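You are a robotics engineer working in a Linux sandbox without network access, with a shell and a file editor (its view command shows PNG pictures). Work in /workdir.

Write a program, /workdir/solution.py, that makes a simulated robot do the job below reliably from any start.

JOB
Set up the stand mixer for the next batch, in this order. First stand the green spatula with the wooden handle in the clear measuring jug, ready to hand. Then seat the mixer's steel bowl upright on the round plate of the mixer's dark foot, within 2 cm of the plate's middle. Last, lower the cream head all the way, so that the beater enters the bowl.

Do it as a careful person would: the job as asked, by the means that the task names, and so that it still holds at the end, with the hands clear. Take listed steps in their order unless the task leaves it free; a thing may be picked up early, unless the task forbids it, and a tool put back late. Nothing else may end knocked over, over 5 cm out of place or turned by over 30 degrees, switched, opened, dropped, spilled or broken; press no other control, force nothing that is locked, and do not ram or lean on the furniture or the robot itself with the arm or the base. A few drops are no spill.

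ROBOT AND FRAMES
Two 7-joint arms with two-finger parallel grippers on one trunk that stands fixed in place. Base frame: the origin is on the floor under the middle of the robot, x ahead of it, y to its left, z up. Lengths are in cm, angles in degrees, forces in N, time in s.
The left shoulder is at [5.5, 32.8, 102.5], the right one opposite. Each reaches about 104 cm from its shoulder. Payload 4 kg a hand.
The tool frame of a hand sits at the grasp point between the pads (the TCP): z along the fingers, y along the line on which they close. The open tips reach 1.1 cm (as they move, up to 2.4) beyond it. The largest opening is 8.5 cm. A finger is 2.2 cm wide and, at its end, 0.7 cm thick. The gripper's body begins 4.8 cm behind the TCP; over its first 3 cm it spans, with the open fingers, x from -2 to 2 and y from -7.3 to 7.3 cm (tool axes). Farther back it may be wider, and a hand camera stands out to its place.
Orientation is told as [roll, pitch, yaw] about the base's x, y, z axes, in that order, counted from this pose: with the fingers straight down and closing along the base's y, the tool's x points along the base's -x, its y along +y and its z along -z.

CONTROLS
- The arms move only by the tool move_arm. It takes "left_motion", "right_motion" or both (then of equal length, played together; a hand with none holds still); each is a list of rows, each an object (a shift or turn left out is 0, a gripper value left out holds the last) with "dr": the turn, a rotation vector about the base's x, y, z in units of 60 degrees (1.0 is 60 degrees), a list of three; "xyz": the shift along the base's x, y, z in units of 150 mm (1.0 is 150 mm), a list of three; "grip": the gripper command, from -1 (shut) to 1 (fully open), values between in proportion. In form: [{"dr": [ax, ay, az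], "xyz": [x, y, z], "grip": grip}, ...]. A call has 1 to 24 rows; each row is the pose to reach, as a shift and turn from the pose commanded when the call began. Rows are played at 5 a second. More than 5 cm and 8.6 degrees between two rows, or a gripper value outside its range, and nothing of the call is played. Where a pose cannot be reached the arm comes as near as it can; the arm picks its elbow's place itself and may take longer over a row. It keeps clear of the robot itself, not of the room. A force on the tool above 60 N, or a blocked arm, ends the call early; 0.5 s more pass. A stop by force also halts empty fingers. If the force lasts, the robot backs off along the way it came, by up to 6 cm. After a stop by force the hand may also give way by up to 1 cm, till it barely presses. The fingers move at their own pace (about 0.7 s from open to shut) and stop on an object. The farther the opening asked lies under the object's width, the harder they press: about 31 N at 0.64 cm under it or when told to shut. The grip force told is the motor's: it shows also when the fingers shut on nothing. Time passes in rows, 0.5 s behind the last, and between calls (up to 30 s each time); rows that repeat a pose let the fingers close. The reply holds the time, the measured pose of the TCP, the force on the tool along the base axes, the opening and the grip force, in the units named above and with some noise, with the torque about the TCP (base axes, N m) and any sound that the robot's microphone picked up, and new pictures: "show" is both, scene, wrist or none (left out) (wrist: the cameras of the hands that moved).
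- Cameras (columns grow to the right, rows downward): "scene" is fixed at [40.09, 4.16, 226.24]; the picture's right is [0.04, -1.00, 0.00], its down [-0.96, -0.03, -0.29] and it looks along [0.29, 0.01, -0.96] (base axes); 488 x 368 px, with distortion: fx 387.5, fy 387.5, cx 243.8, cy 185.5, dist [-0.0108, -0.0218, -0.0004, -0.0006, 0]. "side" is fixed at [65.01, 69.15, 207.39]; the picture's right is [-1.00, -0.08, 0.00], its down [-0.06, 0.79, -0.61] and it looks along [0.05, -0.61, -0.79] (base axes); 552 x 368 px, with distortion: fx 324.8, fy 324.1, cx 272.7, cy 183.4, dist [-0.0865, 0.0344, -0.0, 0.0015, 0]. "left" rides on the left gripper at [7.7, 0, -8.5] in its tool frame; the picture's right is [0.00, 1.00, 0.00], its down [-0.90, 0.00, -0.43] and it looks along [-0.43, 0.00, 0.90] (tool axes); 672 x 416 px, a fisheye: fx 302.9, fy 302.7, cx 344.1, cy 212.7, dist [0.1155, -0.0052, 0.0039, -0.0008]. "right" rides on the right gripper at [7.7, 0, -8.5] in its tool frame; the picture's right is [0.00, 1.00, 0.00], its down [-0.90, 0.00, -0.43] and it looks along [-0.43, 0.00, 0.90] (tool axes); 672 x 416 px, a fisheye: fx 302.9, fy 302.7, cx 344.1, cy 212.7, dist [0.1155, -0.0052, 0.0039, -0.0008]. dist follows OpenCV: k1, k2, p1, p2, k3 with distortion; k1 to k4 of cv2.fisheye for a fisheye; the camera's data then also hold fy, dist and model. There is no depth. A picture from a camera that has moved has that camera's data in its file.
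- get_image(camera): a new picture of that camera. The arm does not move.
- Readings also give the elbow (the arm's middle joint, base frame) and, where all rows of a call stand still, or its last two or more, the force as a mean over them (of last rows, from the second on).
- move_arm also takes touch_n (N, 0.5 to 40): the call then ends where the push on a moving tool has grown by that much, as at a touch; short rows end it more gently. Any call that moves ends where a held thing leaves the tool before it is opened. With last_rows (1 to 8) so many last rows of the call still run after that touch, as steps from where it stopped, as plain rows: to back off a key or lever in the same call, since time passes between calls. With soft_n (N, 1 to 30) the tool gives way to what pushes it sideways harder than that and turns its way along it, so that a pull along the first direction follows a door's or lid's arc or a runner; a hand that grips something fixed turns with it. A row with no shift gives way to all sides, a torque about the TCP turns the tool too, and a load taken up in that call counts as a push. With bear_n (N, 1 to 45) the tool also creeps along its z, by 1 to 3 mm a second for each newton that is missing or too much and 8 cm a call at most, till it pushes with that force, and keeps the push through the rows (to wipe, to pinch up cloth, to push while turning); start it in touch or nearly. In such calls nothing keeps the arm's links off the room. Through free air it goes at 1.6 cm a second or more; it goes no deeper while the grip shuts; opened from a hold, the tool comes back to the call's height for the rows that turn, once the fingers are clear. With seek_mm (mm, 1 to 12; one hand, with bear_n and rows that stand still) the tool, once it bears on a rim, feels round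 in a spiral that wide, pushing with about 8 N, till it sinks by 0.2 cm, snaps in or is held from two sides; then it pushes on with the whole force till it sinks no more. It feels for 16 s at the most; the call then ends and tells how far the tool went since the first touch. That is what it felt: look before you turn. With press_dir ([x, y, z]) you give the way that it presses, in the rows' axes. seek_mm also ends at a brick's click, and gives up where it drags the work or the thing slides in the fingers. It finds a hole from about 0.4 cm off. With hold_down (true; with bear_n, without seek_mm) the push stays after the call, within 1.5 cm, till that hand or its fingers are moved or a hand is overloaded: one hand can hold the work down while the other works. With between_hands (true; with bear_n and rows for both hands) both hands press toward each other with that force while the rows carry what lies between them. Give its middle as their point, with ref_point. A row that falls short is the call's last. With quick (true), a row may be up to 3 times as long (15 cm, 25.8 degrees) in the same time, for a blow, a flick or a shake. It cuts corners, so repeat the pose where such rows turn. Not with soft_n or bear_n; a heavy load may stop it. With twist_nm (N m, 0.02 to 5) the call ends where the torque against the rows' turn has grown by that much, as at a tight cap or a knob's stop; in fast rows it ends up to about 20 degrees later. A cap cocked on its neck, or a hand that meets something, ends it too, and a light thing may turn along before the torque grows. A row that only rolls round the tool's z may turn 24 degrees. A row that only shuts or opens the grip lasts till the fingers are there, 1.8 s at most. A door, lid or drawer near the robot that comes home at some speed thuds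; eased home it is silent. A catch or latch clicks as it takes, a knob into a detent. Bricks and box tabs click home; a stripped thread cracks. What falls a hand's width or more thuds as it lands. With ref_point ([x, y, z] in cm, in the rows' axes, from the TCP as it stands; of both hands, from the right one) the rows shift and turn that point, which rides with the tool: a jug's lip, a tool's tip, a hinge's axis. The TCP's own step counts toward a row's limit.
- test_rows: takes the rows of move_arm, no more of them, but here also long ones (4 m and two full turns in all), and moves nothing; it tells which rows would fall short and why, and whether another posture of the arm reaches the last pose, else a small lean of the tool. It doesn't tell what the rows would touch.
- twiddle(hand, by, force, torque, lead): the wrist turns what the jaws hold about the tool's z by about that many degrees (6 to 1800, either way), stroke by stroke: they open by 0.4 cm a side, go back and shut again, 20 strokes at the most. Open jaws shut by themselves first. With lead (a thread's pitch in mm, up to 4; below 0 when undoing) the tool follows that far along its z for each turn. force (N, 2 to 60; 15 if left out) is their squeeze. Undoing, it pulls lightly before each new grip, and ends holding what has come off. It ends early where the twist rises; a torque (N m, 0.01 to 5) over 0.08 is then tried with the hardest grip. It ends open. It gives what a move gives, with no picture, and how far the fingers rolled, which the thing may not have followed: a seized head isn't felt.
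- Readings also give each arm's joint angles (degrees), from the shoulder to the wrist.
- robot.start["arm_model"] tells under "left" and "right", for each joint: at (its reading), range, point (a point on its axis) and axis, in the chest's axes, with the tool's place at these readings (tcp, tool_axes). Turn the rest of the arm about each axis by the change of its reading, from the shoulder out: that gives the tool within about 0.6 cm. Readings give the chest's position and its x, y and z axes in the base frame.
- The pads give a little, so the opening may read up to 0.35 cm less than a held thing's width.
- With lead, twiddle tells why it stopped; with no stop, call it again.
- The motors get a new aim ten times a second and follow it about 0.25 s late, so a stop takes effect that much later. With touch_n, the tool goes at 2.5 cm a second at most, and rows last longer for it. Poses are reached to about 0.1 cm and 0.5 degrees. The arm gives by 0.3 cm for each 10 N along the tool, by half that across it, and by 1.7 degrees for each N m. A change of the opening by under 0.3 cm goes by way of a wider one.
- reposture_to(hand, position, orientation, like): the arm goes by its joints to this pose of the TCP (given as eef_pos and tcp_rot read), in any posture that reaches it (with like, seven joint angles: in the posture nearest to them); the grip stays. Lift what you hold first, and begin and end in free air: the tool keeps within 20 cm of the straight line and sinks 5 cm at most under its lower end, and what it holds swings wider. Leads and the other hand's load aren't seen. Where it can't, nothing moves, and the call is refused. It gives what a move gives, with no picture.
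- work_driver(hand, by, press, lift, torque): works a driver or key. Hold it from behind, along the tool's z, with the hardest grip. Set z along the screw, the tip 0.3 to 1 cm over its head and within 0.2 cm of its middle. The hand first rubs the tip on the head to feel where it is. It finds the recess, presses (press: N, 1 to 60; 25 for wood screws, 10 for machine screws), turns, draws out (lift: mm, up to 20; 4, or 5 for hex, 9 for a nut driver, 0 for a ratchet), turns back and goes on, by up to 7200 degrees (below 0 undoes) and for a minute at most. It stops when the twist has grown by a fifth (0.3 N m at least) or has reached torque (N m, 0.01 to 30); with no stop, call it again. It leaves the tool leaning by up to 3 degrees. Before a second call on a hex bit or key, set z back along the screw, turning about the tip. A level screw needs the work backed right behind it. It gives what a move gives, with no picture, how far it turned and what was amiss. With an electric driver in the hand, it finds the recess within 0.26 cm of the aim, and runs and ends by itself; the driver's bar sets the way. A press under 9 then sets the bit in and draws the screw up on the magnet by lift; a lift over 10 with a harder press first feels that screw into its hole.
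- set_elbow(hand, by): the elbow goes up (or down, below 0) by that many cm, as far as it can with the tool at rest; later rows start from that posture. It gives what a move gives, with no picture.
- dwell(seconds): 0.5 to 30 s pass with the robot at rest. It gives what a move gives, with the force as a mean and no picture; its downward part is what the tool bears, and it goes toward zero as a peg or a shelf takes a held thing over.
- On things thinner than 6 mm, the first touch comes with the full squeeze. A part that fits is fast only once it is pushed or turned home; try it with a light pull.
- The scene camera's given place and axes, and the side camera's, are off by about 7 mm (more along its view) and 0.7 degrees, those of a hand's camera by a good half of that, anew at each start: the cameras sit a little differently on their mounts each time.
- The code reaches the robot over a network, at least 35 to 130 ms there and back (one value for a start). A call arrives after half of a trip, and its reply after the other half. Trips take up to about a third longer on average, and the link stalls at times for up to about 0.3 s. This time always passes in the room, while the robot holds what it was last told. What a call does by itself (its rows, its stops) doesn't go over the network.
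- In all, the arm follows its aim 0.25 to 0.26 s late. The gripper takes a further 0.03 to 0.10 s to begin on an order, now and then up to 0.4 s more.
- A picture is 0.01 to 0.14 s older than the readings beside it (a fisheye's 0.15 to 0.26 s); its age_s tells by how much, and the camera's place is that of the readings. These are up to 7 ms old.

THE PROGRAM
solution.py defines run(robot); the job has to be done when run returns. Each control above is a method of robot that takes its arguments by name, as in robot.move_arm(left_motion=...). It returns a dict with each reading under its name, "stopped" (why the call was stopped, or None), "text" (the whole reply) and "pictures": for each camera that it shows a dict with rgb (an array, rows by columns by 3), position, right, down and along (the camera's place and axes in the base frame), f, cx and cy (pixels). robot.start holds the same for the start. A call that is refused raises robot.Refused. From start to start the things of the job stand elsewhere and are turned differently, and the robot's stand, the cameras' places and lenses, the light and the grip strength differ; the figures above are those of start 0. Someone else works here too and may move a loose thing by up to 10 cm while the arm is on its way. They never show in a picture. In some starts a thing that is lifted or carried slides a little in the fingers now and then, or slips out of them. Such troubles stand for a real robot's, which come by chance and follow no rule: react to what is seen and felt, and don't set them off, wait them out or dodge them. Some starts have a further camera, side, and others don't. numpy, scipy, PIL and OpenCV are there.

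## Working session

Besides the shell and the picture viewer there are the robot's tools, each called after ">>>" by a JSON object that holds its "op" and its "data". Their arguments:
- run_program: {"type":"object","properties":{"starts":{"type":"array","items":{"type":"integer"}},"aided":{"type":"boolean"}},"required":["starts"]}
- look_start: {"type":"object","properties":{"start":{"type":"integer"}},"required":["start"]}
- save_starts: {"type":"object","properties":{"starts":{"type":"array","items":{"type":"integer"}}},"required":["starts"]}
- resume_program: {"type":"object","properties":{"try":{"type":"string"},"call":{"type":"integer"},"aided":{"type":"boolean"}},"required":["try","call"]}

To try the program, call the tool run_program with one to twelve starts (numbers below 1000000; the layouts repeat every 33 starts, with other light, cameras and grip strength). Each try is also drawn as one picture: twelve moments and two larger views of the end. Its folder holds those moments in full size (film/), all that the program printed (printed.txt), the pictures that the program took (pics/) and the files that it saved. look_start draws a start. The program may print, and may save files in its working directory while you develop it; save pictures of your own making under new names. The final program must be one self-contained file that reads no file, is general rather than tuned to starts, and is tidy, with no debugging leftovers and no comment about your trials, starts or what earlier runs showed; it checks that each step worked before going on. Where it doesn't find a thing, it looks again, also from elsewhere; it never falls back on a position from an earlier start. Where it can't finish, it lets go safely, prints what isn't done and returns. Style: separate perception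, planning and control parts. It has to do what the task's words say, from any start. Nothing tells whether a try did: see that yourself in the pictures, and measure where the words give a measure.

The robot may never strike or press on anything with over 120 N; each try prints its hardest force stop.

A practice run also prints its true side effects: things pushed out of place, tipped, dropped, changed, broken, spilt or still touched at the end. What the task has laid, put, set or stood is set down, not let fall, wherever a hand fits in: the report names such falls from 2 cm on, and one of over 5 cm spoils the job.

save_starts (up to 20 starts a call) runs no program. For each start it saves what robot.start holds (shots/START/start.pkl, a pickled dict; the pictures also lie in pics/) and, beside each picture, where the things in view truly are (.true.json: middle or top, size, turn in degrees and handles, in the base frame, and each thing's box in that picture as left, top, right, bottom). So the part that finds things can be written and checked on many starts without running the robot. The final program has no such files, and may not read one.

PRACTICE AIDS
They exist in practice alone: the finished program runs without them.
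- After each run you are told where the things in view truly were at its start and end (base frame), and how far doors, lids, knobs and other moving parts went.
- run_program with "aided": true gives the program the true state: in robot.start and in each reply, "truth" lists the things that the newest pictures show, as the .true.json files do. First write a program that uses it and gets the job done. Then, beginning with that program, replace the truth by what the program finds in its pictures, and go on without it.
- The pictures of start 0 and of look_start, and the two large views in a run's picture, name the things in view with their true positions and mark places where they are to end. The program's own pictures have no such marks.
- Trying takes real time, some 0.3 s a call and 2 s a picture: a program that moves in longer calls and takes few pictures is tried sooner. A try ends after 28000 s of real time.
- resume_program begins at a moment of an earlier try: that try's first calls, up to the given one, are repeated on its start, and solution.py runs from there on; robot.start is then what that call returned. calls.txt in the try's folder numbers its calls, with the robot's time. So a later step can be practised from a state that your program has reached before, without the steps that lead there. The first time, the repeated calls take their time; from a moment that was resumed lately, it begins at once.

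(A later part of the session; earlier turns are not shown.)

```bash
cd /workdir; cat src/70_job.py
```

```text
# ======================================================================================
# The job
# ======================================================================================

LOADS = {"spatula": SPATULA_BALLS, "bowl": BOWL_BALLS}
WIDTHS = {"spatula": (0.9, 3.0), "bowl": (0.15, 2.4)}       # openings at which a hand holds the thing
SEAT_TOLERANCE = 0.8
HEAD_TOLERANCE = 1.5 * DEG
ATTEMPTS = 14


@dataclass
class Hold:
    """A thing in a hand."""
    hand: Hand
    name: str
    held: np.ndarray        # its pose in the tool frame
    rest: np.ndarray        # a posture from which it can be lowered and let go

    @property
    def pose(self):
        return self.hand.tool @ self.held

    @property
    def firm(self):
        least, most = WIDTHS[self.name]
        return least < self.hand.opening < most


class Worker:
    """Moving, looking and holding: what the steps of the job are made of."""

    def __init__(self, robot):
        self.rig, self.eyes = Rig(robot), Eyes()
        self.hold = None
        self.focus = self.eyes.focus(self.rig.first_views())
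        self.parked = set()
        self.dead_ends = {name: [] for name in HANDS}
        self.poor_views = []

    @property
    def scene(self):
        scene = self.eyes.scene()
        return replace(scene, **{self.hold.name: self.hold.pose}) if self.hold else scene

    # ---- getting about

    def planner(self, hand, reserved=None):
        """A planner for this hand; it keeps clear of what the other is to do by the `reserved` plan."""
        other = self.rig.other(hand)
        coming = [other.arm.balls(q, PINCH) + [0, 0, 0, 3] for q in reserved.postures[::4]] if reserved else []
        return Planner(hand.arm, hand.posture, self.scene, self.rig.shoulders, np.vstack([other.balls] + coming),
                       self.dead_ends[hand.name])

    def travel(self, hand, posture):
        """Take the arm through free air to a posture; returns whether there was a way."""
        planner, hold = self.planner(hand), self.hold
        if hold and hold.hand is hand:
            space = planner.space(hand.opening, placed(hold.held, LOADS[hold.name]), **{hold.name: None})
            route = plan_route(space, hand.posture, posture, planner.landing_risk)
        else:
            route = plan_route(planner.space(hand.opening), hand.posture, posture)
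        if route is None:
            self.dead_ends[hand.name].append(posture)
            return False
        self.parked.discard(hand.name)
        hand.travel(route)
        return True

    def go(self, hand, planning, reserved=None):
        """Take the hand to the first pose of the plan that `planning` makes with its planner."""
        for _ in range(3):
            plan = planning(self.planner(hand, reserved))
            if plan and self.travel(hand, plan.postures[0]):
                return
        raise Trouble(f"the {hand.name} arm can't get to where it is needed")

    def park(self, *hands):
        """Take the hands out of the way, to where their cameras see the workplace."""
        for hand in hands:
            if hand.name not in self.parked:
                self.go(hand, lambda planner: planner.overview(self.focus))
                self.parked.add(hand.name)

    def best_hand(self, name, cost):
        """The hand for which `cost`, given its planner, is least."""
        costs = [cost(self.planner(hand)) for hand in self.rig.hands]
        if np.isinf(min(costs)):
            raise Trouble(f"neither hand can get at the {name}")
        return self.rig.hands[np.argmin(costs)]

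    def home_in(self, hand, planning, observe):
        """Bring the hand to a plan's hover pose, then look and correct till nothing changes any more."""
        self.go(hand, planning)
        corrected = False
        for _ in range(8):
            observe()
            plan = planning(self.planner(hand), stay=True)
            if plan is None:
                self.go(hand, planning)
                corrected = False
                continue
            move, rotvec = difference(hand.tool, plan.poses["hover"])
            print("  home %.2f" % plan.cost, move, rotvec / DEG)
            hand.glide([plan.poses["hover"]])
            if corrected and norm(move) < 0.6 and norm(rotvec) < 4 * DEG:
                return plan
            corrected = True
        raise Trouble("what is seen keeps changing")

    # ---- looking

    def look(self, *hands, fixed=False):
        if self.hold:
            self.eyes.put(self.hold.name, self.hold.pose)
        return self.rig.look(*hands, fixed=fixed)

    def track(self, name, views):
        if not self.eyes.track(name, views):
            raise Trouble(f"the {name} doesn't show where it is expected")

    def locate(self, *names):
        """Make sure where these things are, looking from more and more places if need be."""
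        free = [hand for hand in self.rig.hands if not (self.hold and self.hold.hand is hand)]
        views = []
        for aside in (0, -35, 35):
            target = self.focus + heading(bearing(self.focus) + np.pi / 2) * aside
            for hand in free:
                if aside:
                    self.go(hand, lambda planner: planner.overview(target, -aside / 4))
                else:
                    self.park(hand)
            views += self.look(*free, fixed=not aside)
            names = [name for name in names if not self.eyes.find(name, views)]
            if not names:
                return views
        raise Trouble(f"the {' and the '.join(names)} can't be found")

    def inspect(self, hand, name, target, distance, check, reserved=None, tries=3):
        """Look at a thing from near and above, from one place after another, till the views pass the check."""
        for _ in range(tries):
            self.go(hand, lambda planner: planner.close_view(name, target, distance, 65 * DEG, self.poor_views),
                    reserved)
            if check(self.look(hand, fixed=True)):
                return True
            self.poor_views.append(carry(hand.tool, LENS))
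        return False

    def nearer_hand(self, place):
        return min(self.rig.hands, key=lambda hand: apart(hand.arm.shoulder, place))

    # ---- holding

    def pick_up(self, hand, name, planning):
        self.park(self.rig.other(hand))
        hand.grip(PINCH)
        plan = self.home_in(hand, planning, lambda: self.track(name, self.look(hand)))
        if plan.opening != PINCH:
            hand.grip(plan.opening)
        touched = hand.feel([plan.poses["grasp"]], touch=4)
        if touched and norm(origin(hand.tool) - origin(plan.poses["grasp"])) > 0.6:
            hand.glide([plan.poses["hover"]], touch=None)
            raise Trouble(f"the fingers met something on their way to the {name}")
        hand.grip(0)
        self.hold = Hold(hand, name, inv(hand.tool) @ getattr(self.scene, name), hand.posture)
        self.check_grip()
        hand.glide([shift(EZ * (2.5 if name == "bowl" else SPATULA_LIFT)) @ hand.tool], touch=20)
        self.hold.rest = hand.posture

    def check_grip(self, views=None):
        """Make sure that the thing is still in the fingers and, given views, see how it lies there."""
        hold = self.hold
        if not hold.firm:
            raise Trouble(f"the {hold.name} isn't in the fingers")
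        if views:
            pose = self.eyes.in_hand(hold.name, hold.pose, hold.hand.tool, views)
            if pose is None:
                self.put_down(f"it doesn't show how the {hold.name} lies in the fingers")
            hold.held = inv(hold.hand.tool) @ pose

    def let_go(self, opening=PINCH, clear=None):
        hold, self.hold = self.hold, None
        self.eyes.put(hold.name, hold.pose)
        hold.hand.grip(opening)
        hold.hand.glide([shift(EZ * 2.5) @ hold.hand.tool @ shift(-EZ * 5) if clear is None else clear])

    def put_down(self, why):
        """Set the held thing down where it is safe, to be picked up anew."""
        hold = self.hold
        if hold.name != "bowl" or off_centre(hold.pose, self.scene.mixer) > NEAR_PLATE:
            self.travel(hold.hand, hold.rest)
        lowest = placed(hold.pose, LOADS[hold.name]) @ [0, 0, 1, -1]
        hold.hand.feel([shift(EZ * (WORKTOP - 3 - lowest.min())) @ hold.hand.tool], touch=4)
        self.let_go()
        raise Trouble(why)

    def recover(self):
        """A hand that has lost its load, or missed it, opens and draws back."""
        if self.hold and not self.hold.firm:
            hand = self.hold.hand
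            self.eyes.forget(self.hold.name)
            self.hold = None
            hand.grip(PINCH)
            hand.feel([shift(EZ * 2.5) @ hand.tool @ shift(-EZ * 5)], touch=5)


class Job(Worker):
    """The steps of the job. Each begins by looking, so it can be taken up again after any trouble."""

    def __init__(self, robot):
        super().__init__(robot)
        self.steps = {"find the things": self.survey,
                      "stand the spatula in the jug": self.stand_spatula,
                      "seat the bowl on the plate": self.seat_bowl,
                      "lower the head": self.lower_head}
        self.done = set()

    def carry_on(self):
        self.recover()
        for step in self.steps.values():
            if step not in self.done:
                step()
                self.done.add(step)

    def give_up(self):
        with suppress(Trouble):
            self.recover()
            if self.hold:
                self.put_down("")
        for hand in self.rig.hands:
            with suppress(Trouble):
                self.park(hand)
        print("Not done:", "; ".join(task for task, step in self.steps.items() if step not in self.done))

    def survey(self):
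        views = self.locate("mixer", "bowl", "spatula")
        self.focus = origin(self.scene.mixer) + EZ * 10
        self.eyes.map_room(views)
        self.find_jug(views)

    def find_jug(self, far_views):
        """The clear jug shows well only from near and above, so each likely place gets a close look."""
        for place in self.eyes.jug_places(far_views):
            hand = self.rig.other(self.hold.hand) if self.hold else self.nearer_hand(place)
            if not self.hold:
                self.park(self.rig.other(hand))
            if self.inspect(hand, "jug", place + EZ * 4, 34, lambda views: self.eyes.jug_near(place, views), tries=1):
                return
        raise Trouble("the jug can't be found")

    # ---- spatula

    def stand_spatula(self):
        if not self.hold:
            if self.handled_spatula:
                self.eyes.track("jug", self.locate("spatula"))
                if self.spatula_stands(self.nearer_hand(origin(self.scene.jug))):
                    return
            self.take_spatula()
        watcher = self.rig.other(self.hold.hand)
        self.lower_spatula(self.hold.hand, watcher)
        self.park(self.rig.other(watcher))
        if not self.eyes.spatula_in_jug(self.look(*self.rig.hands, fixed=True)):
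            raise Trouble("the spatula isn't seen to stand in the jug")

    handled_spatula = False

    def spatula_stands(self, hand):
        jug = origin(self.scene.jug)
        return (apart(carry(self.scene.spatula, SPATULA_TIP), jug) < JUG_RADIUS + 2
                and self.inspect(hand, "jug", jug + EZ * 8, 40, self.eyes.spatula_in_jug, tries=2))

    def take_spatula(self):
        def cost(planner):
            pick = planner.spatula_pick()
            stand = pick and planner.spatula_stand(inv(pick.poses["grasp"]) @ planner.scene.spatula)
            return pick.cost + (stand.cost if stand else 20) if pick else np.inf
        hand = self.best_hand("spatula", cost)
        self.handled_spatula = True
        self.pick_up(hand, "spatula", Planner.spatula_pick)
        self.check_grip(self.look(hand))
        plan = self.planner(hand).spatula_draw_in(self.hold.held)
        if plan:
            hand.glide([plan.poses["aside"]])
            self.hold.rest = hand.posture

    def lower_spatula(self, hand, watcher):
        """The holding hand can't see the jug under it, so the other one watches."""
        def planning(planner, stay=False):
            return planner.spatula_stand(self.hold.held, stay)

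        def observe():
            views = self.look(watcher, hand, fixed=True)
            self.check_grip(views)
            if not self.eyes.track("jug", views):
                self.poor_views.append(carry(watcher.tool, LENS))
                raise Trouble("the jug doesn't show under the spatula")
        plan = planning(self.planner(hand))
        if plan is None:
            self.put_down("the spatula can't be stood in the jug with this grip")
        if not self.inspect(watcher, "jug", origin(self.scene.jug) + EZ * 7, 42,
                            lambda views: self.eyes.track("jug", views), plan):
            self.find_jug(self.locate())
            raise Trouble("the jug had to be found anew")
        plan = self.home_in(hand, planning, observe)
        touched = hand.feel([shift(-EZ * 1.5) @ plan.poses["down"]], touch=3)
        short = origin(hand.tool) - origin(plan.poses["down"])
        print("  tip", touched, short)
        if not touched or short[2] > 1.2:
            hand.glide([plan.poses["hover"]], touch=None)
            raise Trouble("the blade didn't come to rest on the jug's floor")
        offset = shift(short + EZ * 0.15)
        hand.feel([offset @ plan.poses["leant"]], touch=3)
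        self.let_go(PINCH + 1.5, offset @ plan.poses["clear"])

    # ---- bowl

    def bowl_is_seated(self):
        scene = self.scene
        print("  bowl off", off_centre(scene.bowl, scene.mixer), scene.bowl[2, 3])
        return off_centre(scene.bowl, scene.mixer) < SEAT_TOLERANCE

    def seat_bowl(self):
        if not self.hold:
            self.locate("mixer", "bowl")
            if self.bowl_is_seated():
                return
            hand = self.best_hand("bowl", lambda planner: getattr(planner.bowl_pick(), "cost", np.inf))
            self.pick_up(hand, "bowl", Planner.bowl_pick)
        hand = self.hold.hand
        plan = self.bring_bowl(hand)
        touched = hand.feel([shift(-EZ * 1.5) @ plan.poses["seated"]], touch=4)
        short = origin(hand.tool) - origin(plan.poses["seated"])
        print("  seat", touched, short)
        if not touched or short[2] > 1.2:
            hand.glide([plan.poses["over"]], touch=None)
            raise Trouble("the bowl didn't come to rest on the plate")
        self.let_go()
        self.track("bowl", self.look(*self.rig.hands, fixed=True))
        if not self.bowl_is_seated():
            raise Trouble("the bowl isn't in the plate's middle")

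    def bring_bowl(self, hand):
        """Carry the bowl to just over the plate's middle; returns the plan for setting it down."""
        righted = False
        for _ in range(7):
            far = off_centre(self.hold.pose, self.scene.mixer) > NEAR_PLATE
            views = self.look(hand) if far else self.look(*self.rig.hands, fixed=True)
            self.check_grip(views)
            if not far:
                self.track("mixer", views)
            plan = self.planner(hand).bowl_seat(self.hold.held, righting=0 if righted else 1)
            if plan is None:
                self.put_down("the bowl can't be brought to the plate with this grip")
            if "entry" in plan.poses:
                hand.glide(plan.stretch("way 0", "entry"))
                continue
            correction = norm(origin(plan.poses["over"]) - origin(hand.tool))
            hand.glide([plan.poses["over"]])
            if righted and correction < 0.5:
                return plan
            righted = True
        raise Trouble("the bowl keeps sliding in the fingers")

    # ---- head

    def lower_head(self):
        self.eyes.see_head(self.locate("mixer"))
        if self.scene.head_angle > HEAD_TOLERANCE:
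            self.pull_head(self.best_hand("head", lambda planner: getattr(planner.head_pull(), "cost", np.inf)))
        self.park(*self.rig.hands)
        self.eyes.see_head(self.look(*self.rig.hands, fixed=True))
        if self.scene.head_angle > HEAD_TOLERANCE:
            raise Trouble("the head isn't all the way down")

    def pull_head(self, hand):
        def observe():
            views = self.look(*self.rig.hands, fixed=True)
            self.track("mixer", views)
            if self.eyes.track("bowl", views) and off_centre(self.scene.bowl, self.scene.mixer) > 1.5:
                self.done.discard(self.seat_bowl)
                raise Trouble("the bowl has left the plate's middle")
        self.park(self.rig.other(hand))
        hand.grip(BAR_OPENING)
        plan = self.home_in(hand, Planner.head_pull, observe)
        try:
            hand.glide([plan.poses["grasp"]])
            hand.grip(1.7)
            stopped = hand.feel(plan.stretch("arc 0", "beyond"), touch=15)
            print("  head", stopped, origin(hand.tool) - origin(plan.poses["arc 9"]))
        finally:
            hand.grip(2.8)
            hand.feel([hand.tool @ shift(-EZ * 8)], touch=10)
            self.eyes.see_head(self.look(*self.rig.hands, fixed=True))


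def run(robot):
    job = Job(robot)
    for _ in range(ATTEMPTS):
        try:
            job.carry_on()
        except Trouble as trouble:
            print(f"Trouble: {trouble}.")
        else:
            print("Done: the spatula stands in the jug, the bowl is on the plate and the head is down.")
            return
    job.give_up()
```

```bash
cd /workdir; cat src/55_plans.py src/60_control.py
```

```text
# ======================================================================================
# Planning: the moves of the job
# ======================================================================================

PINCH = 4.4         # the opening with which the fingers go over the handle or the rim
BAR_OPENING = 3.6
SPATULA_LIFT = 5.5
NEAR_PLATE = 5.5
BOWL_LIFT = 7.5     # clears the mixer's foot and small clutter, yet passes under the raised beater


@dataclass
class Planner:
    """Plans for one arm from its present posture, amid the scene and the other arm."""
    arm: Arm
    posture: np.ndarray
    scene: Scene
    shoulders: np.ndarray
    other: np.ndarray       # balls that cover the other arm
    dead_ends: list         # postures that have led nowhere

    def space(self, opening=OPEN, load=None, touching=(), **changes):
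        solids = obstacles(replace(self.scene, **changes), self.shoulders)
        return Space(self.arm, solids + [("arm", cluster(self.other + [0, 0, 0, 2]))], opening, load, touching)

    def choose(self, legs, dislike, stay=False):
        return best_plan(self.posture, legs, dislike, stay, self.dead_ends)

    # ---- looking

    def view(self, target, eyes, dislike):
        """Put the hand's camera at one of the places `eyes`, with the target over the fingers."""
        index, aim, roll = grid(np.arange(len(eyes)), np.array([-4, 6, 16]) * DEG,
                                np.array([0, -35, 35]) * DEG)
        up = EZ + 0.3 * heading(bearing(target - self.arm.shoulder))
        camera = frame(eyes[index], target - eyes[index], up) @ about(EZ, roll)
        tool = camera @ about(EY, LENS_TILT - aim) @ shift(-LENS)
        return self.choose([Leg("view", tool, self.space())],
                           dislike[index] + 3 * np.abs(aim - 10 * DEG) + np.abs(roll))

    def overview(self, target, leftward=0):
        """Look at the target from over the own shoulder, out of the other arm's way."""
        ahead, aside, height = grid([18, 25, 32], [0, 6, 12], [32, 38, 44])
        eyes = (self.arm.shoulder + np.outer(ahead, heading(bearing(target - self.arm.shoulder)))
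                + vec(0, aside * np.sign(self.arm.shoulder[1]) + leftward, height))
        return self.view(target, eyes, (np.abs(ahead - 32) + np.abs(aside - 6) + np.abs(height - 38)) / 10)

    def close_view(self, name, target, distance, elevation, shun=()):
        """Look at a thing from about that distance and elevation, but not from shunned places."""
        side = bearing(self.arm.shoulder - target)
        far, high, turn = grid(distance * np.array([0.85, 1, 1.2, 1.45, 1.8]),
                               np.minimum(elevation + np.arange(-30, 21, 10) * DEG, 85 * DEG),
                               np.arange(-180, 180, 20) * DEG)
        rays = far[:, None] * (heading(side + turn) * np.cos(high)[:, None] + np.outer(np.sin(high), EZ))
        line = target + rays[:, None] * np.linspace(0.15, 1, 18)[:, None]
        sight = np.minimum.reduce([room(line).min(1) for solid, room in self.space().solids
                                   if solid not in ("worktop", "unseen", "beyond", name, name + " handle")])
        dislike = (4 * np.abs(np.log(far / distance)) + 3 * np.abs(high - elevation)
                   + np.abs(turn) * np.cos(high) + 6 * shortfall(sight, 6))
        for place in shun:
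            dislike += 6 * shortfall(norm(target + rays - place), 25)
        return self.view(target, target + rays, dislike)

    # ---- spatula

    def spatula_pick(self, stay=False):
        """Pinch the handle from above. In a tight or far spot the fingers open less, and may lean sideways."""
        roomy = self.spatula_pinch(PINCH, [0], stay)
        if roomy and roomy.cost < 4:
            return roomy
        tight = self.spatula_pinch(2.9, np.array([0, -8, 8, -16, 16, -24, 24]) * DEG, stay)
        return min(filter(None, (roomy, tight)), key=lambda plan: plan.cost, default=None)

    def spatula_pinch(self, opening, rolls, stay):
        tilt, roll, back, flip = grid(np.array([10, 0, 20, 35, -15, -30, -45]) * DEG, rolls,
                                      [7, 8.5, 5.5, 10.5, 3, 0.5, -2], [1, -1])
        lying = frame(origin(self.scene.spatula), self.scene.spatula[:3, 0], -EZ)
        corner = 1.1 * np.abs(np.sin(tilt)) + np.maximum(2.1 * np.abs(np.sin(roll)) - 0.2, 0)
        tips = shift(vec(SPATULA_MID - 0.15 - corner, 0, -back))
        square = frame(np.zeros(3), vec(np.cos(tilt), 0, np.sin(tilt)), -np.outer(flip, EZ))
        grasp = lying @ about(EZ, roll) @ tips @ square @ shift(-EZ * finger_reach(1.8))
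        legs = [Leg("hover", shift(EZ * 8) @ grasp, self.space(opening)),
                Leg("grasp", grasp, self.space(opening, touching=("worktop", "spatula")), 3)]
        # Other grips bring the hand too near the jug's rim; they serve to lay the spatula somewhere better.
        stands = (back > 5) & (tilt >= 0) & (flip > 0)
        dislike = (3 * np.abs(tilt - 10 * DEG) + np.abs(back - 7) / 3 + 40 * roll ** 2 + 10 * ~stands
                   + 2 * (PINCH - opening))
        return self.choose(legs, dislike, stay)

    def landing_risk(self, points):
        """For places over the worktop: how badly a thing that slips there would land."""
        ground = points * [1, 1, 0] + EZ * (WORKTOP + 2)
        room = np.minimum.reduce([distance(ground) for name, distance in self.space(spatula=None).solids
                                  if name not in ("worktop", "arm")])
        return (shortfall(room, 10) + 3 * shortfall(carry(inv(self.scene.edge), ground)[..., 0], 12)
                + shortfall(80 - apart(points, self.arm.shoulder), 20) + (points[..., 2] - WORKTOP) / 30)

    def spatula_draw_in(self, held):
        """Carry the spatula low to a roomy spot, where it could also be laid down."""
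        x, y, turn = grid(np.arange(-18, 19, 3), np.arange(-18, 19, 3), np.arange(-60, 61, 20) * DEG)
        spatula = self.scene.spatula
        lying = frame(vec(spatula[0, 3] + x, spatula[1, 3] + y, WORKTOP + SPATULA_MID), EZ * spatula[2, 2],
                      heading(yaw_of(spatula) + turn))
        down, load = lying @ inv(held), placed(held, SPATULA_BALLS)
        legs = [Leg("aside", shift(EZ * SPATULA_LIFT) @ down, self.space(1.8, load, spatula=None)),
                Leg("down", down, self.space(1.8, load, ("worktop",), spatula=None))]
        risk = self.landing_risk(carry(lying, np.outer([-11, -5, 0, 5, 11], EX))).mean(1)
        return self.choose(legs, 10 * risk + np.hypot(x, y) / 10 - 4 * np.abs(turn), stay=True)

    def spatula_stand(self, held, stay=False):
        """Lower the blade to the jug's floor, lean the handle against the rim and draw back."""
        facing, lean = grid(np.arange(0, 360, 10) * DEG, np.array([20, -20, 10, -10]) * DEG)
        toward = heading(facing) * np.sign(lean)[:, None]
        tip = origin(self.scene.jug) + EZ * JUG_FLOOR - toward * 0.8
        down = frame(tip, heading(facing) * held[2, 2], -EZ) @ shift(-SPATULA_TIP) @ inv(held)
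        leant = shift(tip) @ spin(np.cross(EZ, heading(facing)) * lean[:, None]) @ shift(-tip) @ down
        load = placed(held, SPATULA_BALLS)
        inside = self.space(1.8, load, ("worktop", "jug"), spatula=None)
        legs = [Leg("hover", shift(EZ * (JUG_HEIGHT + 3)) @ down, self.space(1.8, load, spatula=None)),
                Leg("down", down, inside, 5), Leg("leant", leant, inside, 3),
                Leg("clear", shift(EZ * 2) @ leant @ shift(-EZ * 9), self.space(PINCH + 1.5, spatula=None), 3)]
        in_the_way = shortfall(apart(tip + toward * 10, carry(self.scene.mixer, -EX * 18)), 25)
        return self.choose(legs, 0.3 * (lean < 0) + 2 * (np.abs(lean) < 15 * DEG) + 6 * in_the_way, stay)

    # ---- bowl

    def bowl_way(self, start):
        """Places through which the lifted bowl goes to the plate, clear of the other things."""
        plate = origin(self.scene.mixer)
        solids = [distance for name, distance in self.space(bowl=None).solids if name not in ("worktop", "foot", "arm")]
        side, x, y = grid(np.arange(120, 241, 30) * DEG, np.arange(-40, 41, 5), np.arange(-40, 41, 5))
        entry = plate + 4.5 * heading(yaw_of(self.scene.mixer) + side)
        corner = (start + plate) / 2 + vec(x, y, 0)
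        part = np.linspace(0, 1, 12)[:, None, None]
        way = np.concatenate([start + (corner - start) * part, corner + (entry - corner) * part])
        way[..., 2] = WORKTOP + BOWL_LIFT + BOWL_HEIGHT - 4
        room = np.minimum.reduce([distance(way) for distance in solids]) - BOWL_RADIUS
        over = np.maximum(6 - carry(inv(self.scene.edge), way)[..., 0], 0).mean(0)
        cost = (apart(corner, start) + apart(corner, entry) + 150 * shortfall(room, 10).mean(0) + 3 * over
                + 0.3 * np.abs(apart(corner, start) - apart(corner, entry)) + 1000 * (room[2:].min(0) < 1))
        return np.r_[np.linspace(start, corner[cost.argmin()], 6, endpoint=False),
                     np.linspace(corner[cost.argmin()], entry[cost.argmin()], 7)]

    def bowl_legs(self, held, turn, righting=1.0):
        """The legs that take the held bowl onto the plate, and the hand away.

        The bowl travels as it hangs, which the grip bears best, and is righted just over the plate."""
        bowl, plate = self.scene.bowl, origin(self.scene.mixer)
        start = carry(bowl, BOWL_MIDDLE)
        sag = difference(np.eye(4), about(EZ, -yaw_of(bowl)) @ bowl)[1]
        load = np.concatenate([carry(held, BOWL_BALLS[:, :3]), np.tile(BOWL_BALLS[:, 3:], (len(held), 1, 1))], 2)
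        carrying = self.space(0.6, load, ("worktop", "foot"), bowl=None)

        def tool(place, part, height, hanging=1.0):
            return (standing(*place[:2], yaw_of(bowl) + turn * part, height) @ about(sag, hanging)
                    @ shift(-BOWL_MIDDLE) @ inv(held))
        legs = []
        if apart(start, plate) > NEAR_PLATE:
            way = self.bowl_way(start)
            parts = np.cumsum(apart(np.r_[way[:1], way[:-1]], way))
            legs = [Leg("entry" if part == parts[-1] else f"way {step}", tool(place, part / parts[-1], BOWL_LIFT),
                        carrying) for step, (place, part) in enumerate(zip(way, parts))]
        seated = tool(plate, 1, PLATE_TOP, 1 - righting)
        return legs + [Leg("over", shift(EZ * 1.5) @ seated, carrying, 2), Leg("seated", seated, carrying),
                       Leg("clear", shift(EZ * 2.5) @ seated @ shift(-EZ * 5), self.space(PINCH, bowl=None), 3)]

    def bowl_pick(self, stay=False):
        """Pinch the rim where the same grip can also set the bowl down under the raised head."""
        bowl = self.scene.bowl
        spot, tilt, flip, turn = grid(np.arange(45, 316, 15) * DEG, np.array([-45, -30, -15, 0, 15, 30, 45]) * DEG,
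                                      [-1, 1], np.arange(-160, 161, 20) * DEG)
        tangent = heading(spot + np.pi / 2) * flip[:, None]
        along = tangent * np.sin(tilt)[:, None] - np.outer(np.cos(tilt), EZ)
        pads = heading(spot) * (BOWL_RADIUS - 0.1) + EZ * (BOWL_HEIGHT - 2.2)
        held = inv(frame(pads - 0.5 * along, along, tangent))
        grasp = bowl @ inv(held)
        legs = [Leg("hover", shift(EZ * 2.5) @ grasp @ shift(-EZ * 5), self.space(PINCH)),
                Leg("grasp", grasp, self.space(PINCH, touching=("bowl",)), 3)] + self.bowl_legs(held, turn)
        return self.choose(legs, 0.8 * np.abs(turn) + 1.5 * np.abs(tilt - 25 * DEG), stay)

    def bowl_seat(self, held, righting):
        """Go on from the present posture with the bowl as it lies in the hand."""
        turn, share = grid(np.arange(-170, 171, 10) * DEG, [1, 0.5, 0])
        legs = self.bowl_legs(np.tile(held, (len(turn), 1, 1)), turn, share * righting)
        return self.choose(legs, 0.8 * np.abs(turn) + 2 * (1 - share), stay=True)

    # ---- head

    def head_pull(self, stay=False):
        """Put the fingers around the bar on the head's nose and follow its arc to the stop."""
        mixer, raised = self.scene.mixer, self.scene.head_angle
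        first, last, skew, flip = grid(np.array([10, 25, 40, 55, 70]) * DEG, np.array([0, 12, 25, 40, 55]) * DEG,
                                       np.arange(-60, 61, 10) * DEG, [-1, 1])

        def tool(angle):
            pitch = last + (first - last) * angle / HEAD_RAISED
            square = frame(np.zeros(3), vec(np.cos(pitch), 0, -np.sin(pitch)), np.outer(flip, EY))
            bar = carry(head_pose(np.eye(4), angle), BAR)
            return mixer @ shift(bar) @ square @ about(EY, skew) @ shift(-EZ * 0.9)
        around = ("bar",)
        legs = [Leg("hover", tool(raised) @ shift(-EZ * 8), self.space(BAR_OPENING)),
                Leg("grasp", tool(raised), self.space(BAR_OPENING, touching=around), 3)]
        legs += [Leg(f"arc {step}", tool(angle), self.space(2, touching=around, head_angle=angle))
                 for step, angle in enumerate(np.linspace(raised, 0, 11)[1:])]
        legs += [Leg("beyond", tool(-4 * DEG), self.space(2, touching=around, head_angle=-4 * DEG)),
                 Leg("clear", tool(0) @ shift(-EZ * 8), self.space(2.8, touching=around, head_angle=0), 3)]
        dislike = 1.5 * (np.abs(first - 40 * DEG) + np.abs(last - 12 * DEG)) + 2 * skew ** 2
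        return self.choose(legs, dislike, stay)


# ======================================================================================
# Control
# ======================================================================================

class Trouble(Exception):
    """A step didn't go as planned; the job may try it again."""


class Hand:
    """One arm of the robot: its latest readings, and its moves."""

    FINGERS_DOWN = about(EY, np.pi)     # the tool's pose at roll, pitch and yaw 0
    ROW_SHIFT, ROW_TURN, HOP = 3.0, 6 * DEG, 30 * DEG

    def __init__(self, robot, name, readings):
        self.robot, self.name, self.readings = robot, name, readings
        self.arm = Arm(robot.start, name)

    def reading(self, key):
        return np.array(self.readings[f"{self.name}_{key}"], float)

    @property
    def tool(self):
        turn = Rotation.from_euler("xyz", self.reading("tcp_rot"), degrees=True)
        return shift(self.reading("eef_pos")) @ spin(turn.as_rotvec()) @ self.FINGERS_DOWN

    @property
    def posture(self):
        return np.radians(self.reading("joint angles"))

    @property
    def opening(self):
        return float(self.reading("opening"))

    @property
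    def balls(self):
        return self.arm.balls(self.posture, self.opening)

    def play(self, rows, **options):
        """Send rows of move_arm; returns why the call was stopped, or None."""
        self.readings.update(self.robot.move_arm(**{self.name + "_motion": rows}, **options))
        return self.readings["stopped"]

    def grip(self, opening):
        self.play([{"grip": float(np.clip(2 * opening / OPEN - 1, -1, 1))}])

    def feel(self, poses, touch):
        """Go straight from pose to pose till the push grows by `touch` N; returns whether it did."""
        way = []
        for start, goal in zip([self.tool] + poses, poses):
            move, rotvec = difference(start, goal)
            count = int(max(norm(move) / self.ROW_SHIFT, norm(rotvec) / self.ROW_TURN)) + 1
            way += [between(start, goal, step / count) for step in range(1, count + 1)]
        for first in range(0, len(way), 24):
            moves, rotvecs = difference(self.tool, np.array(way[first:first + 24]))
            rows = [{"xyz": (move / 15).tolist(), "dr": (rotvec / (60 * DEG)).tolist()}
                    for move, rotvec in zip(moves, rotvecs)]
            stopped = self.play(rows, **({"touch_n": touch} if touch else {}))
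            if stopped and "as much as was asked" in stopped:
                return True
            if stopped:
                raise Trouble(f"the {self.name} arm stopped: {stopped}")
        return False

    def glide(self, poses, touch=5.0):
        """Go straight from pose to pose through free air."""
        if self.feel(poses, touch):
            raise Trouble(f"the {self.name} hand touched something on its way")
        if norm(origin(self.tool) - origin(poses[-1])) > 1.5:
            raise Trouble(f"the {self.name} hand fell short of its goal")

    def hop(self, posture, splits=2):
        """Go by the joints to a nearby posture, in smaller hops or by rows where that is refused."""
        tool = self.arm.forward(posture[None])[0][0]
        with warnings.catch_warnings(action="ignore"):
            turn = Rotation.from_matrix((tool @ self.FINGERS_DOWN)[:3, :3]).as_euler("xyz", degrees=True)
        try:
            self.readings.update(self.robot.reposture_to(hand=self.name, position=origin(tool).tolist(),
                                                         orientation=turn.tolist(),
                                                         like=np.degrees(posture).tolist()))
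        except self.robot.Refused:
            if not splits:
                return self.glide([tool], touch=None)
            self.hop((self.posture + posture) / 2, splits - 1)
            return self.hop(posture, splits - 1)
        if self.readings["stopped"]:
            raise Trouble(f"the {self.name} arm stopped: {self.readings['stopped']}")

    def travel(self, route):
        for start, goal in zip(route, route[1:]):
            count = int(np.abs(goal - start).max() / self.HOP) + 1
            for posture in np.linspace(start, goal, count + 1)[1:]:
                self.hop(posture)


class Rig:
    """The robot's two hands and its cameras."""

    def __init__(self, robot):
        self.robot, readings = robot, dict(robot.start)
        self.hands = [Hand(robot, name, readings) for name in HANDS]
        self.shoulders = np.array([hand.arm.shoulder for hand in self.hands])
        self.fixed_cameras = [camera for camera in robot.start["pictures"] if camera not in HANDS]

    def other(self, hand):
        return self.hands[hand is self.hands[0]]

    def view(self, camera, picture):
        own = [hand.opening for hand in self.hands if hand.name == camera]
        return View(camera, picture, np.vstack([hand.balls for hand in self.hands if hand.name != camera]), *own)

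    def first_views(self):
        return [self.view(camera, picture) for camera, picture in self.robot.start["pictures"].items()]

    def look(self, *hands, fixed=False):
        """New views from these hands' cameras and, if asked, from the fixed ones."""
        cameras = [hand.name for hand in hands] + (self.fixed_cameras if fixed else [])
        return [self.view(camera, self.robot.get_image(camera=camera)["pictures"][camera]) for camera in cameras]
```

```bash
cd /workdir; cat src/40_kinematics.py src/50_motion.py
```

```text
# ======================================================================================
# Planning: the arms and the room
# ======================================================================================

OPEN = 8.5
WRIST = vec(0, 0, -31)
LENS = vec(7.7, 0, -8.5)
LENS_TILT = 25.5 * DEG


def finger_reach(opening):
    """How far the fingertips stand out beyond the TCP."""
    return 2.4 - 1.3 * (opening / OPEN) ** 2


def hand_balls(opening):
    """Balls (x, y, z, radius) that cover the pads, and the rest of the hand, in the tool frame."""
    half, tip = opening / 2, finger_reach(opening)
    pads = [(x, side * (half + 0.35), tip - back, 0.6)
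            for side in (-1, 1) for x in (-0.6, 0.6) for back in (0.55, 2.0, 3.2)]
    body = [(0, 0, -8.8, 2.8), (0, 0, -12, 4.2), (0, 0, -16.5, 4.2), (0, 0, -21, 4.2), (0, 0, -26, 4.8),
            (-4.2, 0, -10.5, 3.1), (8, 0, -10, 2.4), (5.3, 0, -11.5, 1.7)]
    for side in (-1, 1):
        body += [(0, side * (half + 1.3), tip - 5.0, 1.6), (0, side * (half / 2 + 3.4), -6.9, 1.9),
                 (0, side * 4.9, -9.8, 2.1), (5.6, side * 2.6, -16, 2.8)]
    return np.array(pads), np.array(body)


class Arm:
    """The kinematics of one arm, for many postures at a time."""

    LINK_RADII = np.array([5.5, 5.5, 5.5, 6.5, 5.5, 5.0, 4.5, 5.5])

    def __init__(self, start, hand):
        model = start["arm_model"][hand]
        chest, axes = np.array(start["chest position"]), np.array(start["chest axes"])
        self.hand = hand
        self.reading = np.radians(model["at"])
        self.low, self.high = np.radians(model["range"]).T.copy()
        self.low[3] = 12 * DEG      # a straight elbow leaves nothing for corrections
        self.points = chest + np.array(model["point"]) @ axes
        self.axes = unit(np.array(model["axis"]) @ axes)
        self.cross = np.array([np.cross(np.eye(3), axis) for axis in self.axes])
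        tool_axes = np.array(model["tool_axes"]) @ axes
        self.tool = frame(chest + np.array(model["tcp"]) @ axes, tool_axes[2], tool_axes[0])
        self.shoulder = self.points[1] * [1, 1, 0] + EZ * chest[2]

    def forward(self, q):
        """Tool poses, and a point on each joint's axis with that axis."""
        turn, move = np.tile(np.eye(3), (len(q), 1, 1)), np.zeros((len(q), 3))
        points, axes = np.empty((2, len(q), 7, 3))
        for i, cross in enumerate(self.cross):
            angle = (q[:, i] - self.reading[i])[:, None, None]
            points[:, i], axes[:, i] = turn @ self.points[i] + move, turn @ self.axes[i]
            turn = turn @ (np.eye(3) + np.sin(angle) * cross + (1 - np.cos(angle)) * (cross @ cross))
            move = points[:, i] - turn @ self.points[i]
        chain = shift(move)
        chain[:, :3, :3] = turn
        return chain @ self.tool, points, axes

    def solve(self, q, goal, rounds):
        """Least-motion steps toward the goal, as the robot's controller takes them.

        Returns the postures and whether each has arrived."""
        for done in range(rounds + 1):
            tool, points, axes = self.forward(q)
            move, rotvec = difference(tool, goal)
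            error = np.concatenate([move / 100, rotvec * 0.3], 1)
            if done == rounds:
                return q, norm(error) < 1.5e-3
            columns = np.concatenate([np.cross(axes, origin(tool)[:, None] - points) / 100, axes * 0.3], 2)
            gram = np.swapaxes(columns, 1, 2) @ columns + 5e-5 * np.eye(6)
            step = (columns @ np.linalg.solve(gram, error[..., None]))[..., 0]
            step /= np.maximum(1, 2 * np.abs(step).max(1, keepdims=True))
            q = np.clip(q + step, self.low + 4 * DEG, self.high - 4 * DEG)

    @cached_property
    def samples(self):
        """Random postures with the elbow up and the hand in front, and their tool poses."""
        q = np.random.default_rng(0).uniform(self.low + 10 * DEG, self.high - 10 * DEG, (120000, 7))
        q = q[(np.abs(q[:, 0]) < 140 * DEG) & (np.abs(q[:, 1]) < 80 * DEG)]
        tool, points, _ = self.forward(q)
        usual = ((points[:, 3, 2] > self.shoulder[2] + 10) & (points[:, 5, 2] > WORKTOP + 12)
                 & (points[:, 5, 0] > -10) & (tool[:, 2, 2] < 0.4))
        return q[usual], tool[usual]

    def seeds(self, goals, count):
        """For each goal, the sampled postures whose tool poses are nearest to it."""
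        def key(tool):
            return np.c_[carry(tool, WRIST) / 25, tool[:, :3, 2], tool[:, :3, 0] / 2]
        q, tool = self.samples
        return q[cKDTree(key(tool)).query(key(goals), count)[1]]

    def reaches(self, tool):
        return np.abs(norm(carry(tool, WRIST) - self.shoulder) - 50) < 23

    def slack(self, q):
        return np.minimum(q - self.low, self.high - q).min(-1)

    def links(self, points):
        """Centres of balls along the upper arm and the forearm."""
        part = np.array([0.25, 0.5, 0.75, 1.0])[:, None]
        return np.concatenate([points[:, a, None] * (1 - part) + points[:, b, None] * part
                               for a, b in ((1, 3), (3, 5))], 1)

    def balls(self, q, opening):
        """Balls (x, y, z, radius) that cover the whole arm in one posture."""
        tool, points, _ = self.forward(q[None])
        hand = np.vstack(hand_balls(opening))
        centres = np.vstack([self.shoulder, self.links(points)[0], carry(tool[0], hand[:, :3])])
        return np.c_[centres, np.r_[6.5, self.LINK_RADII, hand[:, 3]]]


def box(pose, low, high, rounding=0.0):
    """The distance function of a box between two corners in a pose's frame."""
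    low, high = np.array(low, float), np.array(high, float)
    back, half = shift(-(low + high) / 2) @ inv(pose), (high - low) / 2 - rounding

    def distance(points):
        out = np.abs(points @ back[:3, :3].T + back[:3, 3]) - half
        x, y, z = out[..., 0], out[..., 1], out[..., 2]
        outside = np.sqrt(np.maximum(x, 0) ** 2 + np.maximum(y, 0) ** 2 + np.maximum(z, 0) ** 2)
        return outside + np.minimum(np.maximum(np.maximum(x, y), z), 0) - rounding
    return distance


def shell(pose, profile):
    """The distance function of a round wall whose profile is a line of (radius, height) points."""
    back, profile = inv(pose), np.array(profile, float)

    def distance(points):
        local = points @ back[:3, :3].T + back[:3, 3]
        r, z = np.hypot(local[..., 0], local[..., 1]), local[..., 2]
        gaps = []
        for (r0, z0), (dr, dz) in zip(profile, np.diff(profile, axis=0)):
            t = np.clip(((r - r0) * dr + (z - z0) * dz) / (dr * dr + dz * dz), 0, 1)
            gaps.append(np.hypot(r - r0 - t * dr, z - z0 - t * dz))
        return np.minimum.reduce(gaps)
    return distance


def cluster(balls):
    """The distance function of a set of balls."""
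    centres, radii = balls[:, :3], balls[:, 3]

    def distance(points):
        square = (points ** 2).sum(-1)[..., None] - 2 * points @ centres.T + (centres ** 2).sum(-1)
        return (np.sqrt(np.maximum(square, 0)) - radii).min(-1)
    return distance


def placed(pose, balls):
    return np.c_[carry(pose, balls[:, :3]), balls[:, 3]]


SPATULA_BALLS = np.array([(x, 0, 0, 1.0) for x in np.arange(-12.4, 4, 2.0)]
                         + [(x, y, 0, 1.0) for x in (5, 7.5, 10, 12.4) for y in (-1.8, 1.8)])
BOWL_BALLS = np.array([(0, 0, 8.6, 8.6)] + [(*point, 0.8) for point in circle(9.3, 14.3, 16)[:-1]]
                      + [(12, y, z, 1.7) for y in (-2.5, 2.5) for z in (8, 11.5)])


def obstacles(scene, shoulders):
    """(name, distance function) for all that the arms have to keep clear of, each other aside."""
    found = [("worktop", lambda points: points[..., 2] - WORKTOP),
             ("mast", box(np.eye(4), (-32, -8, 80), (-2, 8, 150))),
             ("mast", box(np.eye(4), (-32, -12, 145), (6, 12, 185)))]
    extents = []
    if scene.mixer is not None:
        head = head_pose(scene.mixer, scene.head_angle)
        found += [("foot", box(scene.mixer, (-11, -11.7, -2), (22.5, 11.7, 4), 1)),
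                  ("column", box(scene.mixer, (11.7, -5.8, 0), (22.5, 5.8, 23), 1)),
                  ("head", box(head, (-27.5, -6.3, 0), (2.7, 6.3, 11.4), 1.2)),
                  ("dial", box(head, (-8, -9, 3), (-2, -5, 8.5))),
                  ("hub", box(head, (-25, -4.5, -2.5), (-16, 4.5, 2), 2)),
                  ("beater", box(head, (-21, -5.8, -14), (-20, 5.8, -5.6), 0.5)),
                  ("beater", box(head, (-21, -2.5, -16.6), (-20, 2.5, 0), 0.5)),
                  ("bar", box(head, (-30.8, -4.1, 5), (-27, 4.1, 6.2), 0.5))]
        extents.append(placed(scene.mixer, np.array([(0, 0, 0, 11), (12, 0, 0, 11), (24.5, 0, 0, 6)])))
    if scene.bowl is not None:
        found += [("bowl", shell(scene.bowl, [(0, 0.5), (4.5, 0.5), (9, 5.5), (BOWL_RADIUS, BOWL_HEIGHT)])),
                  ("bowl handle", box(scene.bowl, (9.5, -1.5, 6), (13.9, 1.5, 13.5), 0.5))]
        extents.append(placed(scene.bowl, np.array([(0, 0, 0, 10.0)])))
    if scene.jug is not None:
        handles = np.array([(*(heading(angle) * 9.6 + EZ * z), 1.9)
                            for angle in scene.jug_handles for z in (4, 8, 11.5)])
        found += [("jug", shell(scene.jug, [(0, 0), (4.6, 0), (JUG_RADIUS + 0.3, JUG_HEIGHT)])),
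                  ("jug handle", cluster(placed(scene.jug, handles)))]
        extents.append(placed(scene.jug, np.array([(0, 0, 0, 6.0)])))
    elif scene.edge is not None:
        found.append(("unseen", box(scene.edge, (0, -300, -9), (300, 300, JUG_HEIGHT + 1))))
    if scene.spatula is not None:
        found += [("spatula", box(scene.spatula, (-SPATULA_HALF, -1, -0.7), (3.5, 1, 0.7))),
                  ("spatula", box(scene.spatula, (3.5, -2.7, -0.7), (SPATULA_HALF, 2.7, 0.7)))]
        extents.append(placed(scene.spatula, SPATULA_BALLS))
    if scene.bag is not None:
        found += [("bag", box(scene.bag, (-8, -14, 0), (8, 14, 31))),
                  ("bag", box(scene.bag, (-9, -7, 28), (9, 7, 42)))]
        extents.append(placed(scene.bag, np.array([(0, 0, 0, 6.0)])))
    if scene.mixer is None or scene.edge is None:
        found.append(("unseen", lambda points: 52 - apart(points[..., None, :], shoulders).min(-1)))
    else:
        # Only the stretch of worktop that the things and the robot span is known to be free.
        local = placed(inv(scene.edge), np.vstack(extents))
        sides = carry(inv(scene.edge), shoulders)[:, 1]
        depth = max((local[:, 0] + local[:, 3]).max() + 2, 50)
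        left = max((local[:, 1] + local[:, 3]).max() + 20, sides.max() + 36)
        right = min((local[:, 1] - local[:, 3]).min() - 20, sides.min() - 36)
        found += [("beyond", box(scene.edge, (depth, -300, -99), (300, 300, 300))),
                  ("beyond", box(scene.edge, (-18, left, -99), (300, 300, 300))),
                  ("beyond", box(scene.edge, (-18, -300, -99), (300, right, 300)))]
    return found


@dataclass
class Space:
    """The surroundings of one arm during a move, with the state of its hand."""
    arm: Arm
    solids: list
    opening: float = OPEN
    load: np.ndarray = None     # balls in the tool frame; one set, or one for each candidate
    touching: tuple = ()        # names of solids that the pads and the load may come up to

    PAD_GAP, HAND_GAP, LINK_GAP = 0.1, 0.6, 2.0

    def hand_gaps(self, tool, pick=slice(None)):
        """For each tool pose, the free room at the pads, around the load and around the hand."""
        pads, body = hand_balls(self.opening)
        load = pads[:1] if self.load is None else self.load if self.load.ndim == 2 else self.load[pick]
        centres = np.concatenate([carry(tool, balls[..., :3]) for balls in (pads, load, body)], 1)
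        first, second = len(pads), len(pads) + load.shape[-2]
        room = np.full(centres.shape[:2], 50.0)
        for name, distance in self.solids:
            part = slice(second if name in self.touching else 0, None)
            room[:, part] = np.minimum(room[:, part], distance(centres[:, part]))
        return np.c_[(room[:, :first] - pads[:, 3]).min(1) - self.PAD_GAP,
                     (room[:, first:second] - load[..., 3]).min(1) - self.PAD_GAP,
                     (room[:, second:] - body[:, 3]).min(1) - self.HAND_GAP]

    def link_gap(self, points):
        """For each posture, the free room around the arm, which also stays over small clutter."""
        links = self.arm.links(points)
        room = np.minimum.reduce([links[..., 2] - WORKTOP] + [distance(links) for _, distance in self.solids])
        return np.minimum((room - Arm.LINK_RADII).min(1) - self.LINK_GAP,
                          links[:, 2:, 2].min(1) - (WORKTOP + 13))

    def gap(self, q):
        """For each posture, the least free room of the hand, its load and the arm."""
        tool, points, _ = self.arm.forward(q)
        carried = carry(tool, (hand_balls(self.opening)[1] if self.load is None else self.load)[:, :3])
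        own = norm(carried[:, :, None] - self.arm.links(points)[:, None, :5]).min((1, 2)) - 10
        return np.minimum.reduce([self.hand_gaps(tool).min(1), self.link_gap(points), own])


# ======================================================================================
# Planning: postures and routes
# ======================================================================================

@dataclass
class Leg:
    """A straight move of the tool, with one goal for each candidate."""
    name: str
    goal: np.ndarray
    space: Space
    steps: int = 1


@dataclass
class Plan:
    """The chosen candidate: its tool poses by name, and the postures that the arm passes."""
    cost: float
    poses: dict
    postures: np.ndarray
    opening: float

    def stretch(self, first, last):
        names = list(self.poses)
        return [self.poses[name] for name in names[names.index(first):names.index(last) + 1]]


def shortfall(value, wanted):
    return np.maximum(1 - value / wanted, 0) ** 2


def stations(legs, pick):
    """The tool poses along the legs for some of the candidates, each with its space."""
    for before, leg in zip(legs[:1] + legs, legs):
        for step in range(1, leg.steps + 1):
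            yield between(before.goal[pick], leg.goal[pick], step / leg.steps), leg.space


def crowding(legs, pick):
    """The cost of the hand's nearness to things along the legs; infinite where it would touch."""
    least = np.full((len(pick), 3), 50.0)
    for tool, space in stations(legs, pick):
        free = least.min(1) > 0
        if free.any():
            least[free] = np.minimum(least[free], space.hand_gaps(tool[free], pick[free]))
    return np.where(least.min(1) > 0, shortfall(least, np.array([1.0, 1.5, 3.0])) @ [3, 3, 4], np.inf)


def rehearse(q, legs, pick):
    """Follow the legs from the given postures as the arm would: the costs, and the postures passed."""
    arm = legs[0].space.arm
    strain, passed = np.zeros(len(q)), [q]
    for tool, space in stations(legs, pick):
        q, arrived = arm.solve(q, tool, 3)
        points, jerk = arm.forward(q)[1], np.abs(q - passed[-1]).max(1)
        gap = space.link_gap(points)
        here = (4 * shortfall(arm.slack(q), 25 * DEG) + 3 * shortfall(np.abs(q[:, 5]), 25 * DEG)
                + 4 * shortfall(gap, 5) + 3 * shortfall(points[:, 3, 2] - arm.shoulder[2], 25)
                + 2 * shortfall(norm(points[:, 3, :2]), 24) + (jerk / (20 * DEG)) ** 2)
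        strain = np.maximum(strain, np.where(arrived & (gap > 0) & (jerk < 35 * DEG), here, np.inf))
        passed.append(q)
    return strain, np.stack(passed[1:], 1)


def best_plan(posture, legs, dislike, stay, dead_ends):
    """The best candidate and a posture to begin it in (with `stay`, the present one), or None."""
    arm, best = legs[0].space.arm, None
    if stay:
        here = np.repeat(arm.forward(posture[None])[0], len(dislike), 0)
        dislike = dislike + 5 * norm(difference(here, legs[0].goal)[1])
        legs = [Leg("here", here, Space(arm, [])), replace(legs[0], steps=4)] + legs[1:]
    usable = np.logical_and.reduce([arm.reaches(leg.goal) for leg in legs] + [np.isfinite(dislike)])
    order = np.flatnonzero(usable)
    order = order[np.argsort(dislike[order], kind="stable")]
    for first in range(0, len(order), 150):
        pick = order[first:first + 150]
        if best and (dislike[pick[0]] + 0.5 + first / 600 > best.cost):
            break
        cost = dislike[pick] + crowding(legs, pick)
        good = np.argsort(cost)[:60]
        good = good[cost[good] < (best.cost if best else np.inf)]
        if not len(good):
            continue
        q = np.tile(posture, (len(good), 1, 1))
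        if not stay:
            q = np.concatenate([q, arm.seeds(legs[0].goal[pick[good]], max(9, 200 // len(good)))], 1)
        good = np.repeat(good, q.shape[1])
        q, arrived = arm.solve(q.reshape(-1, 7), legs[0].goal[pick[good]], 14)
        if not arrived.any():
            continue
        q, pick, cost = q[arrived], pick[good[arrived]], cost[good[arrived]]
        strain, passed = rehearse(q, legs, pick)
        cost = cost + strain + 0.25 * norm(q - posture)
        for dead_end in () if stay else dead_ends:
            cost += 8 * shortfall(norm(q - dead_end), 1.5)
        top = cost.argmin()
        if cost[top] < (best.cost if best else np.inf):
            poses = {leg.name: leg.goal[pick[top]] for leg in legs[stay:]}
            best = Plan(cost[top], poses, passed[top], legs[-1].space.opening)
    return best


def plan_route(space, start, goal, risk=None):
    """Postures that lead through free air from start to goal, or None.

    With `risk`, a function of the load's place, routes along which that is low are preferred."""
    arm, rng = space.arm, np.random.default_rng(0)
    ends = np.array([start, goal])
    end_gaps, end_tools = space.gap(ends), arm.forward(ends)[0]
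    drawn = np.array([carry(end_tools, -EZ * 12), origin(end_tools) + EZ * 12]).reshape(-1, 3)
    escapes = np.tile(end_tools, (2, 1, 1))
    escapes[:, :3, 3] = drawn
    spread = rng.uniform(0.1, 0.9, (700, 1)) * rng.normal(size=(700, 7))
    nodes = np.vstack([arm.solve(np.tile(ends, (2, 1)), escapes, 8)[0],
                       start + (goal - start) * rng.uniform(-0.3, 1.3, (700, 1)).clip(0, 1) + spread])
    nodes = nodes[arm.slack(nodes) > 3 * DEG]
    nodes = np.vstack([ends, nodes[space.gap(nodes) > 3][:260]])

    def toll(a, b):
        """The cost of going straight from one posture to another; infinite where it isn't free."""
        q = np.linspace(a, b, int(np.abs(b - a).max() / (2.5 * DEG)) + 2)
        tool = arm.forward(q)[0]
        travel = norm(origin(tool)[:, None] - origin(end_tools)) + 10 * norm(q[:, None] - ends)
        wanted, gap = (end_gaps - 0.4 + 0.15 * travel).min(1), space.gap(q)
        if (gap < np.minimum(wanted, 1.5)).any():
            return np.inf
        danger = risk(carry(tool, space.load[:, :3].mean(0))).mean() if risk else 0
        return norm(b - a) * (1 + danger) + np.maximum(np.minimum(wanted, 4) - gap, 0).max() + 0.2

    # Stretches are checked only when the cheapest route takes them; unchecked ones grow dearer with time.
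    tolls, known = norm(nodes[:, None] - nodes) + 0.2, np.zeros((len(nodes), len(nodes)), bool)
    for attempt in range(800):
        lengths, before = dijkstra(np.where(known, tolls, tolls * (1 + attempt / 80)), indices=0,
                                   return_predecessors=True)
        if np.isinf(lengths[1]):
            break
        route = [1]
        while route[0]:
            route.insert(0, before[route[0]])
        fresh = [pair for pair in zip(route, route[1:]) if not known[pair]]
        if not fresh:
            return nodes[route]
        for a, b in fresh:
            tolls[a, b] = tolls[b, a] = toll(nodes[a], nodes[b])
            known[a, b] = known[b, a] = True
    return None
```

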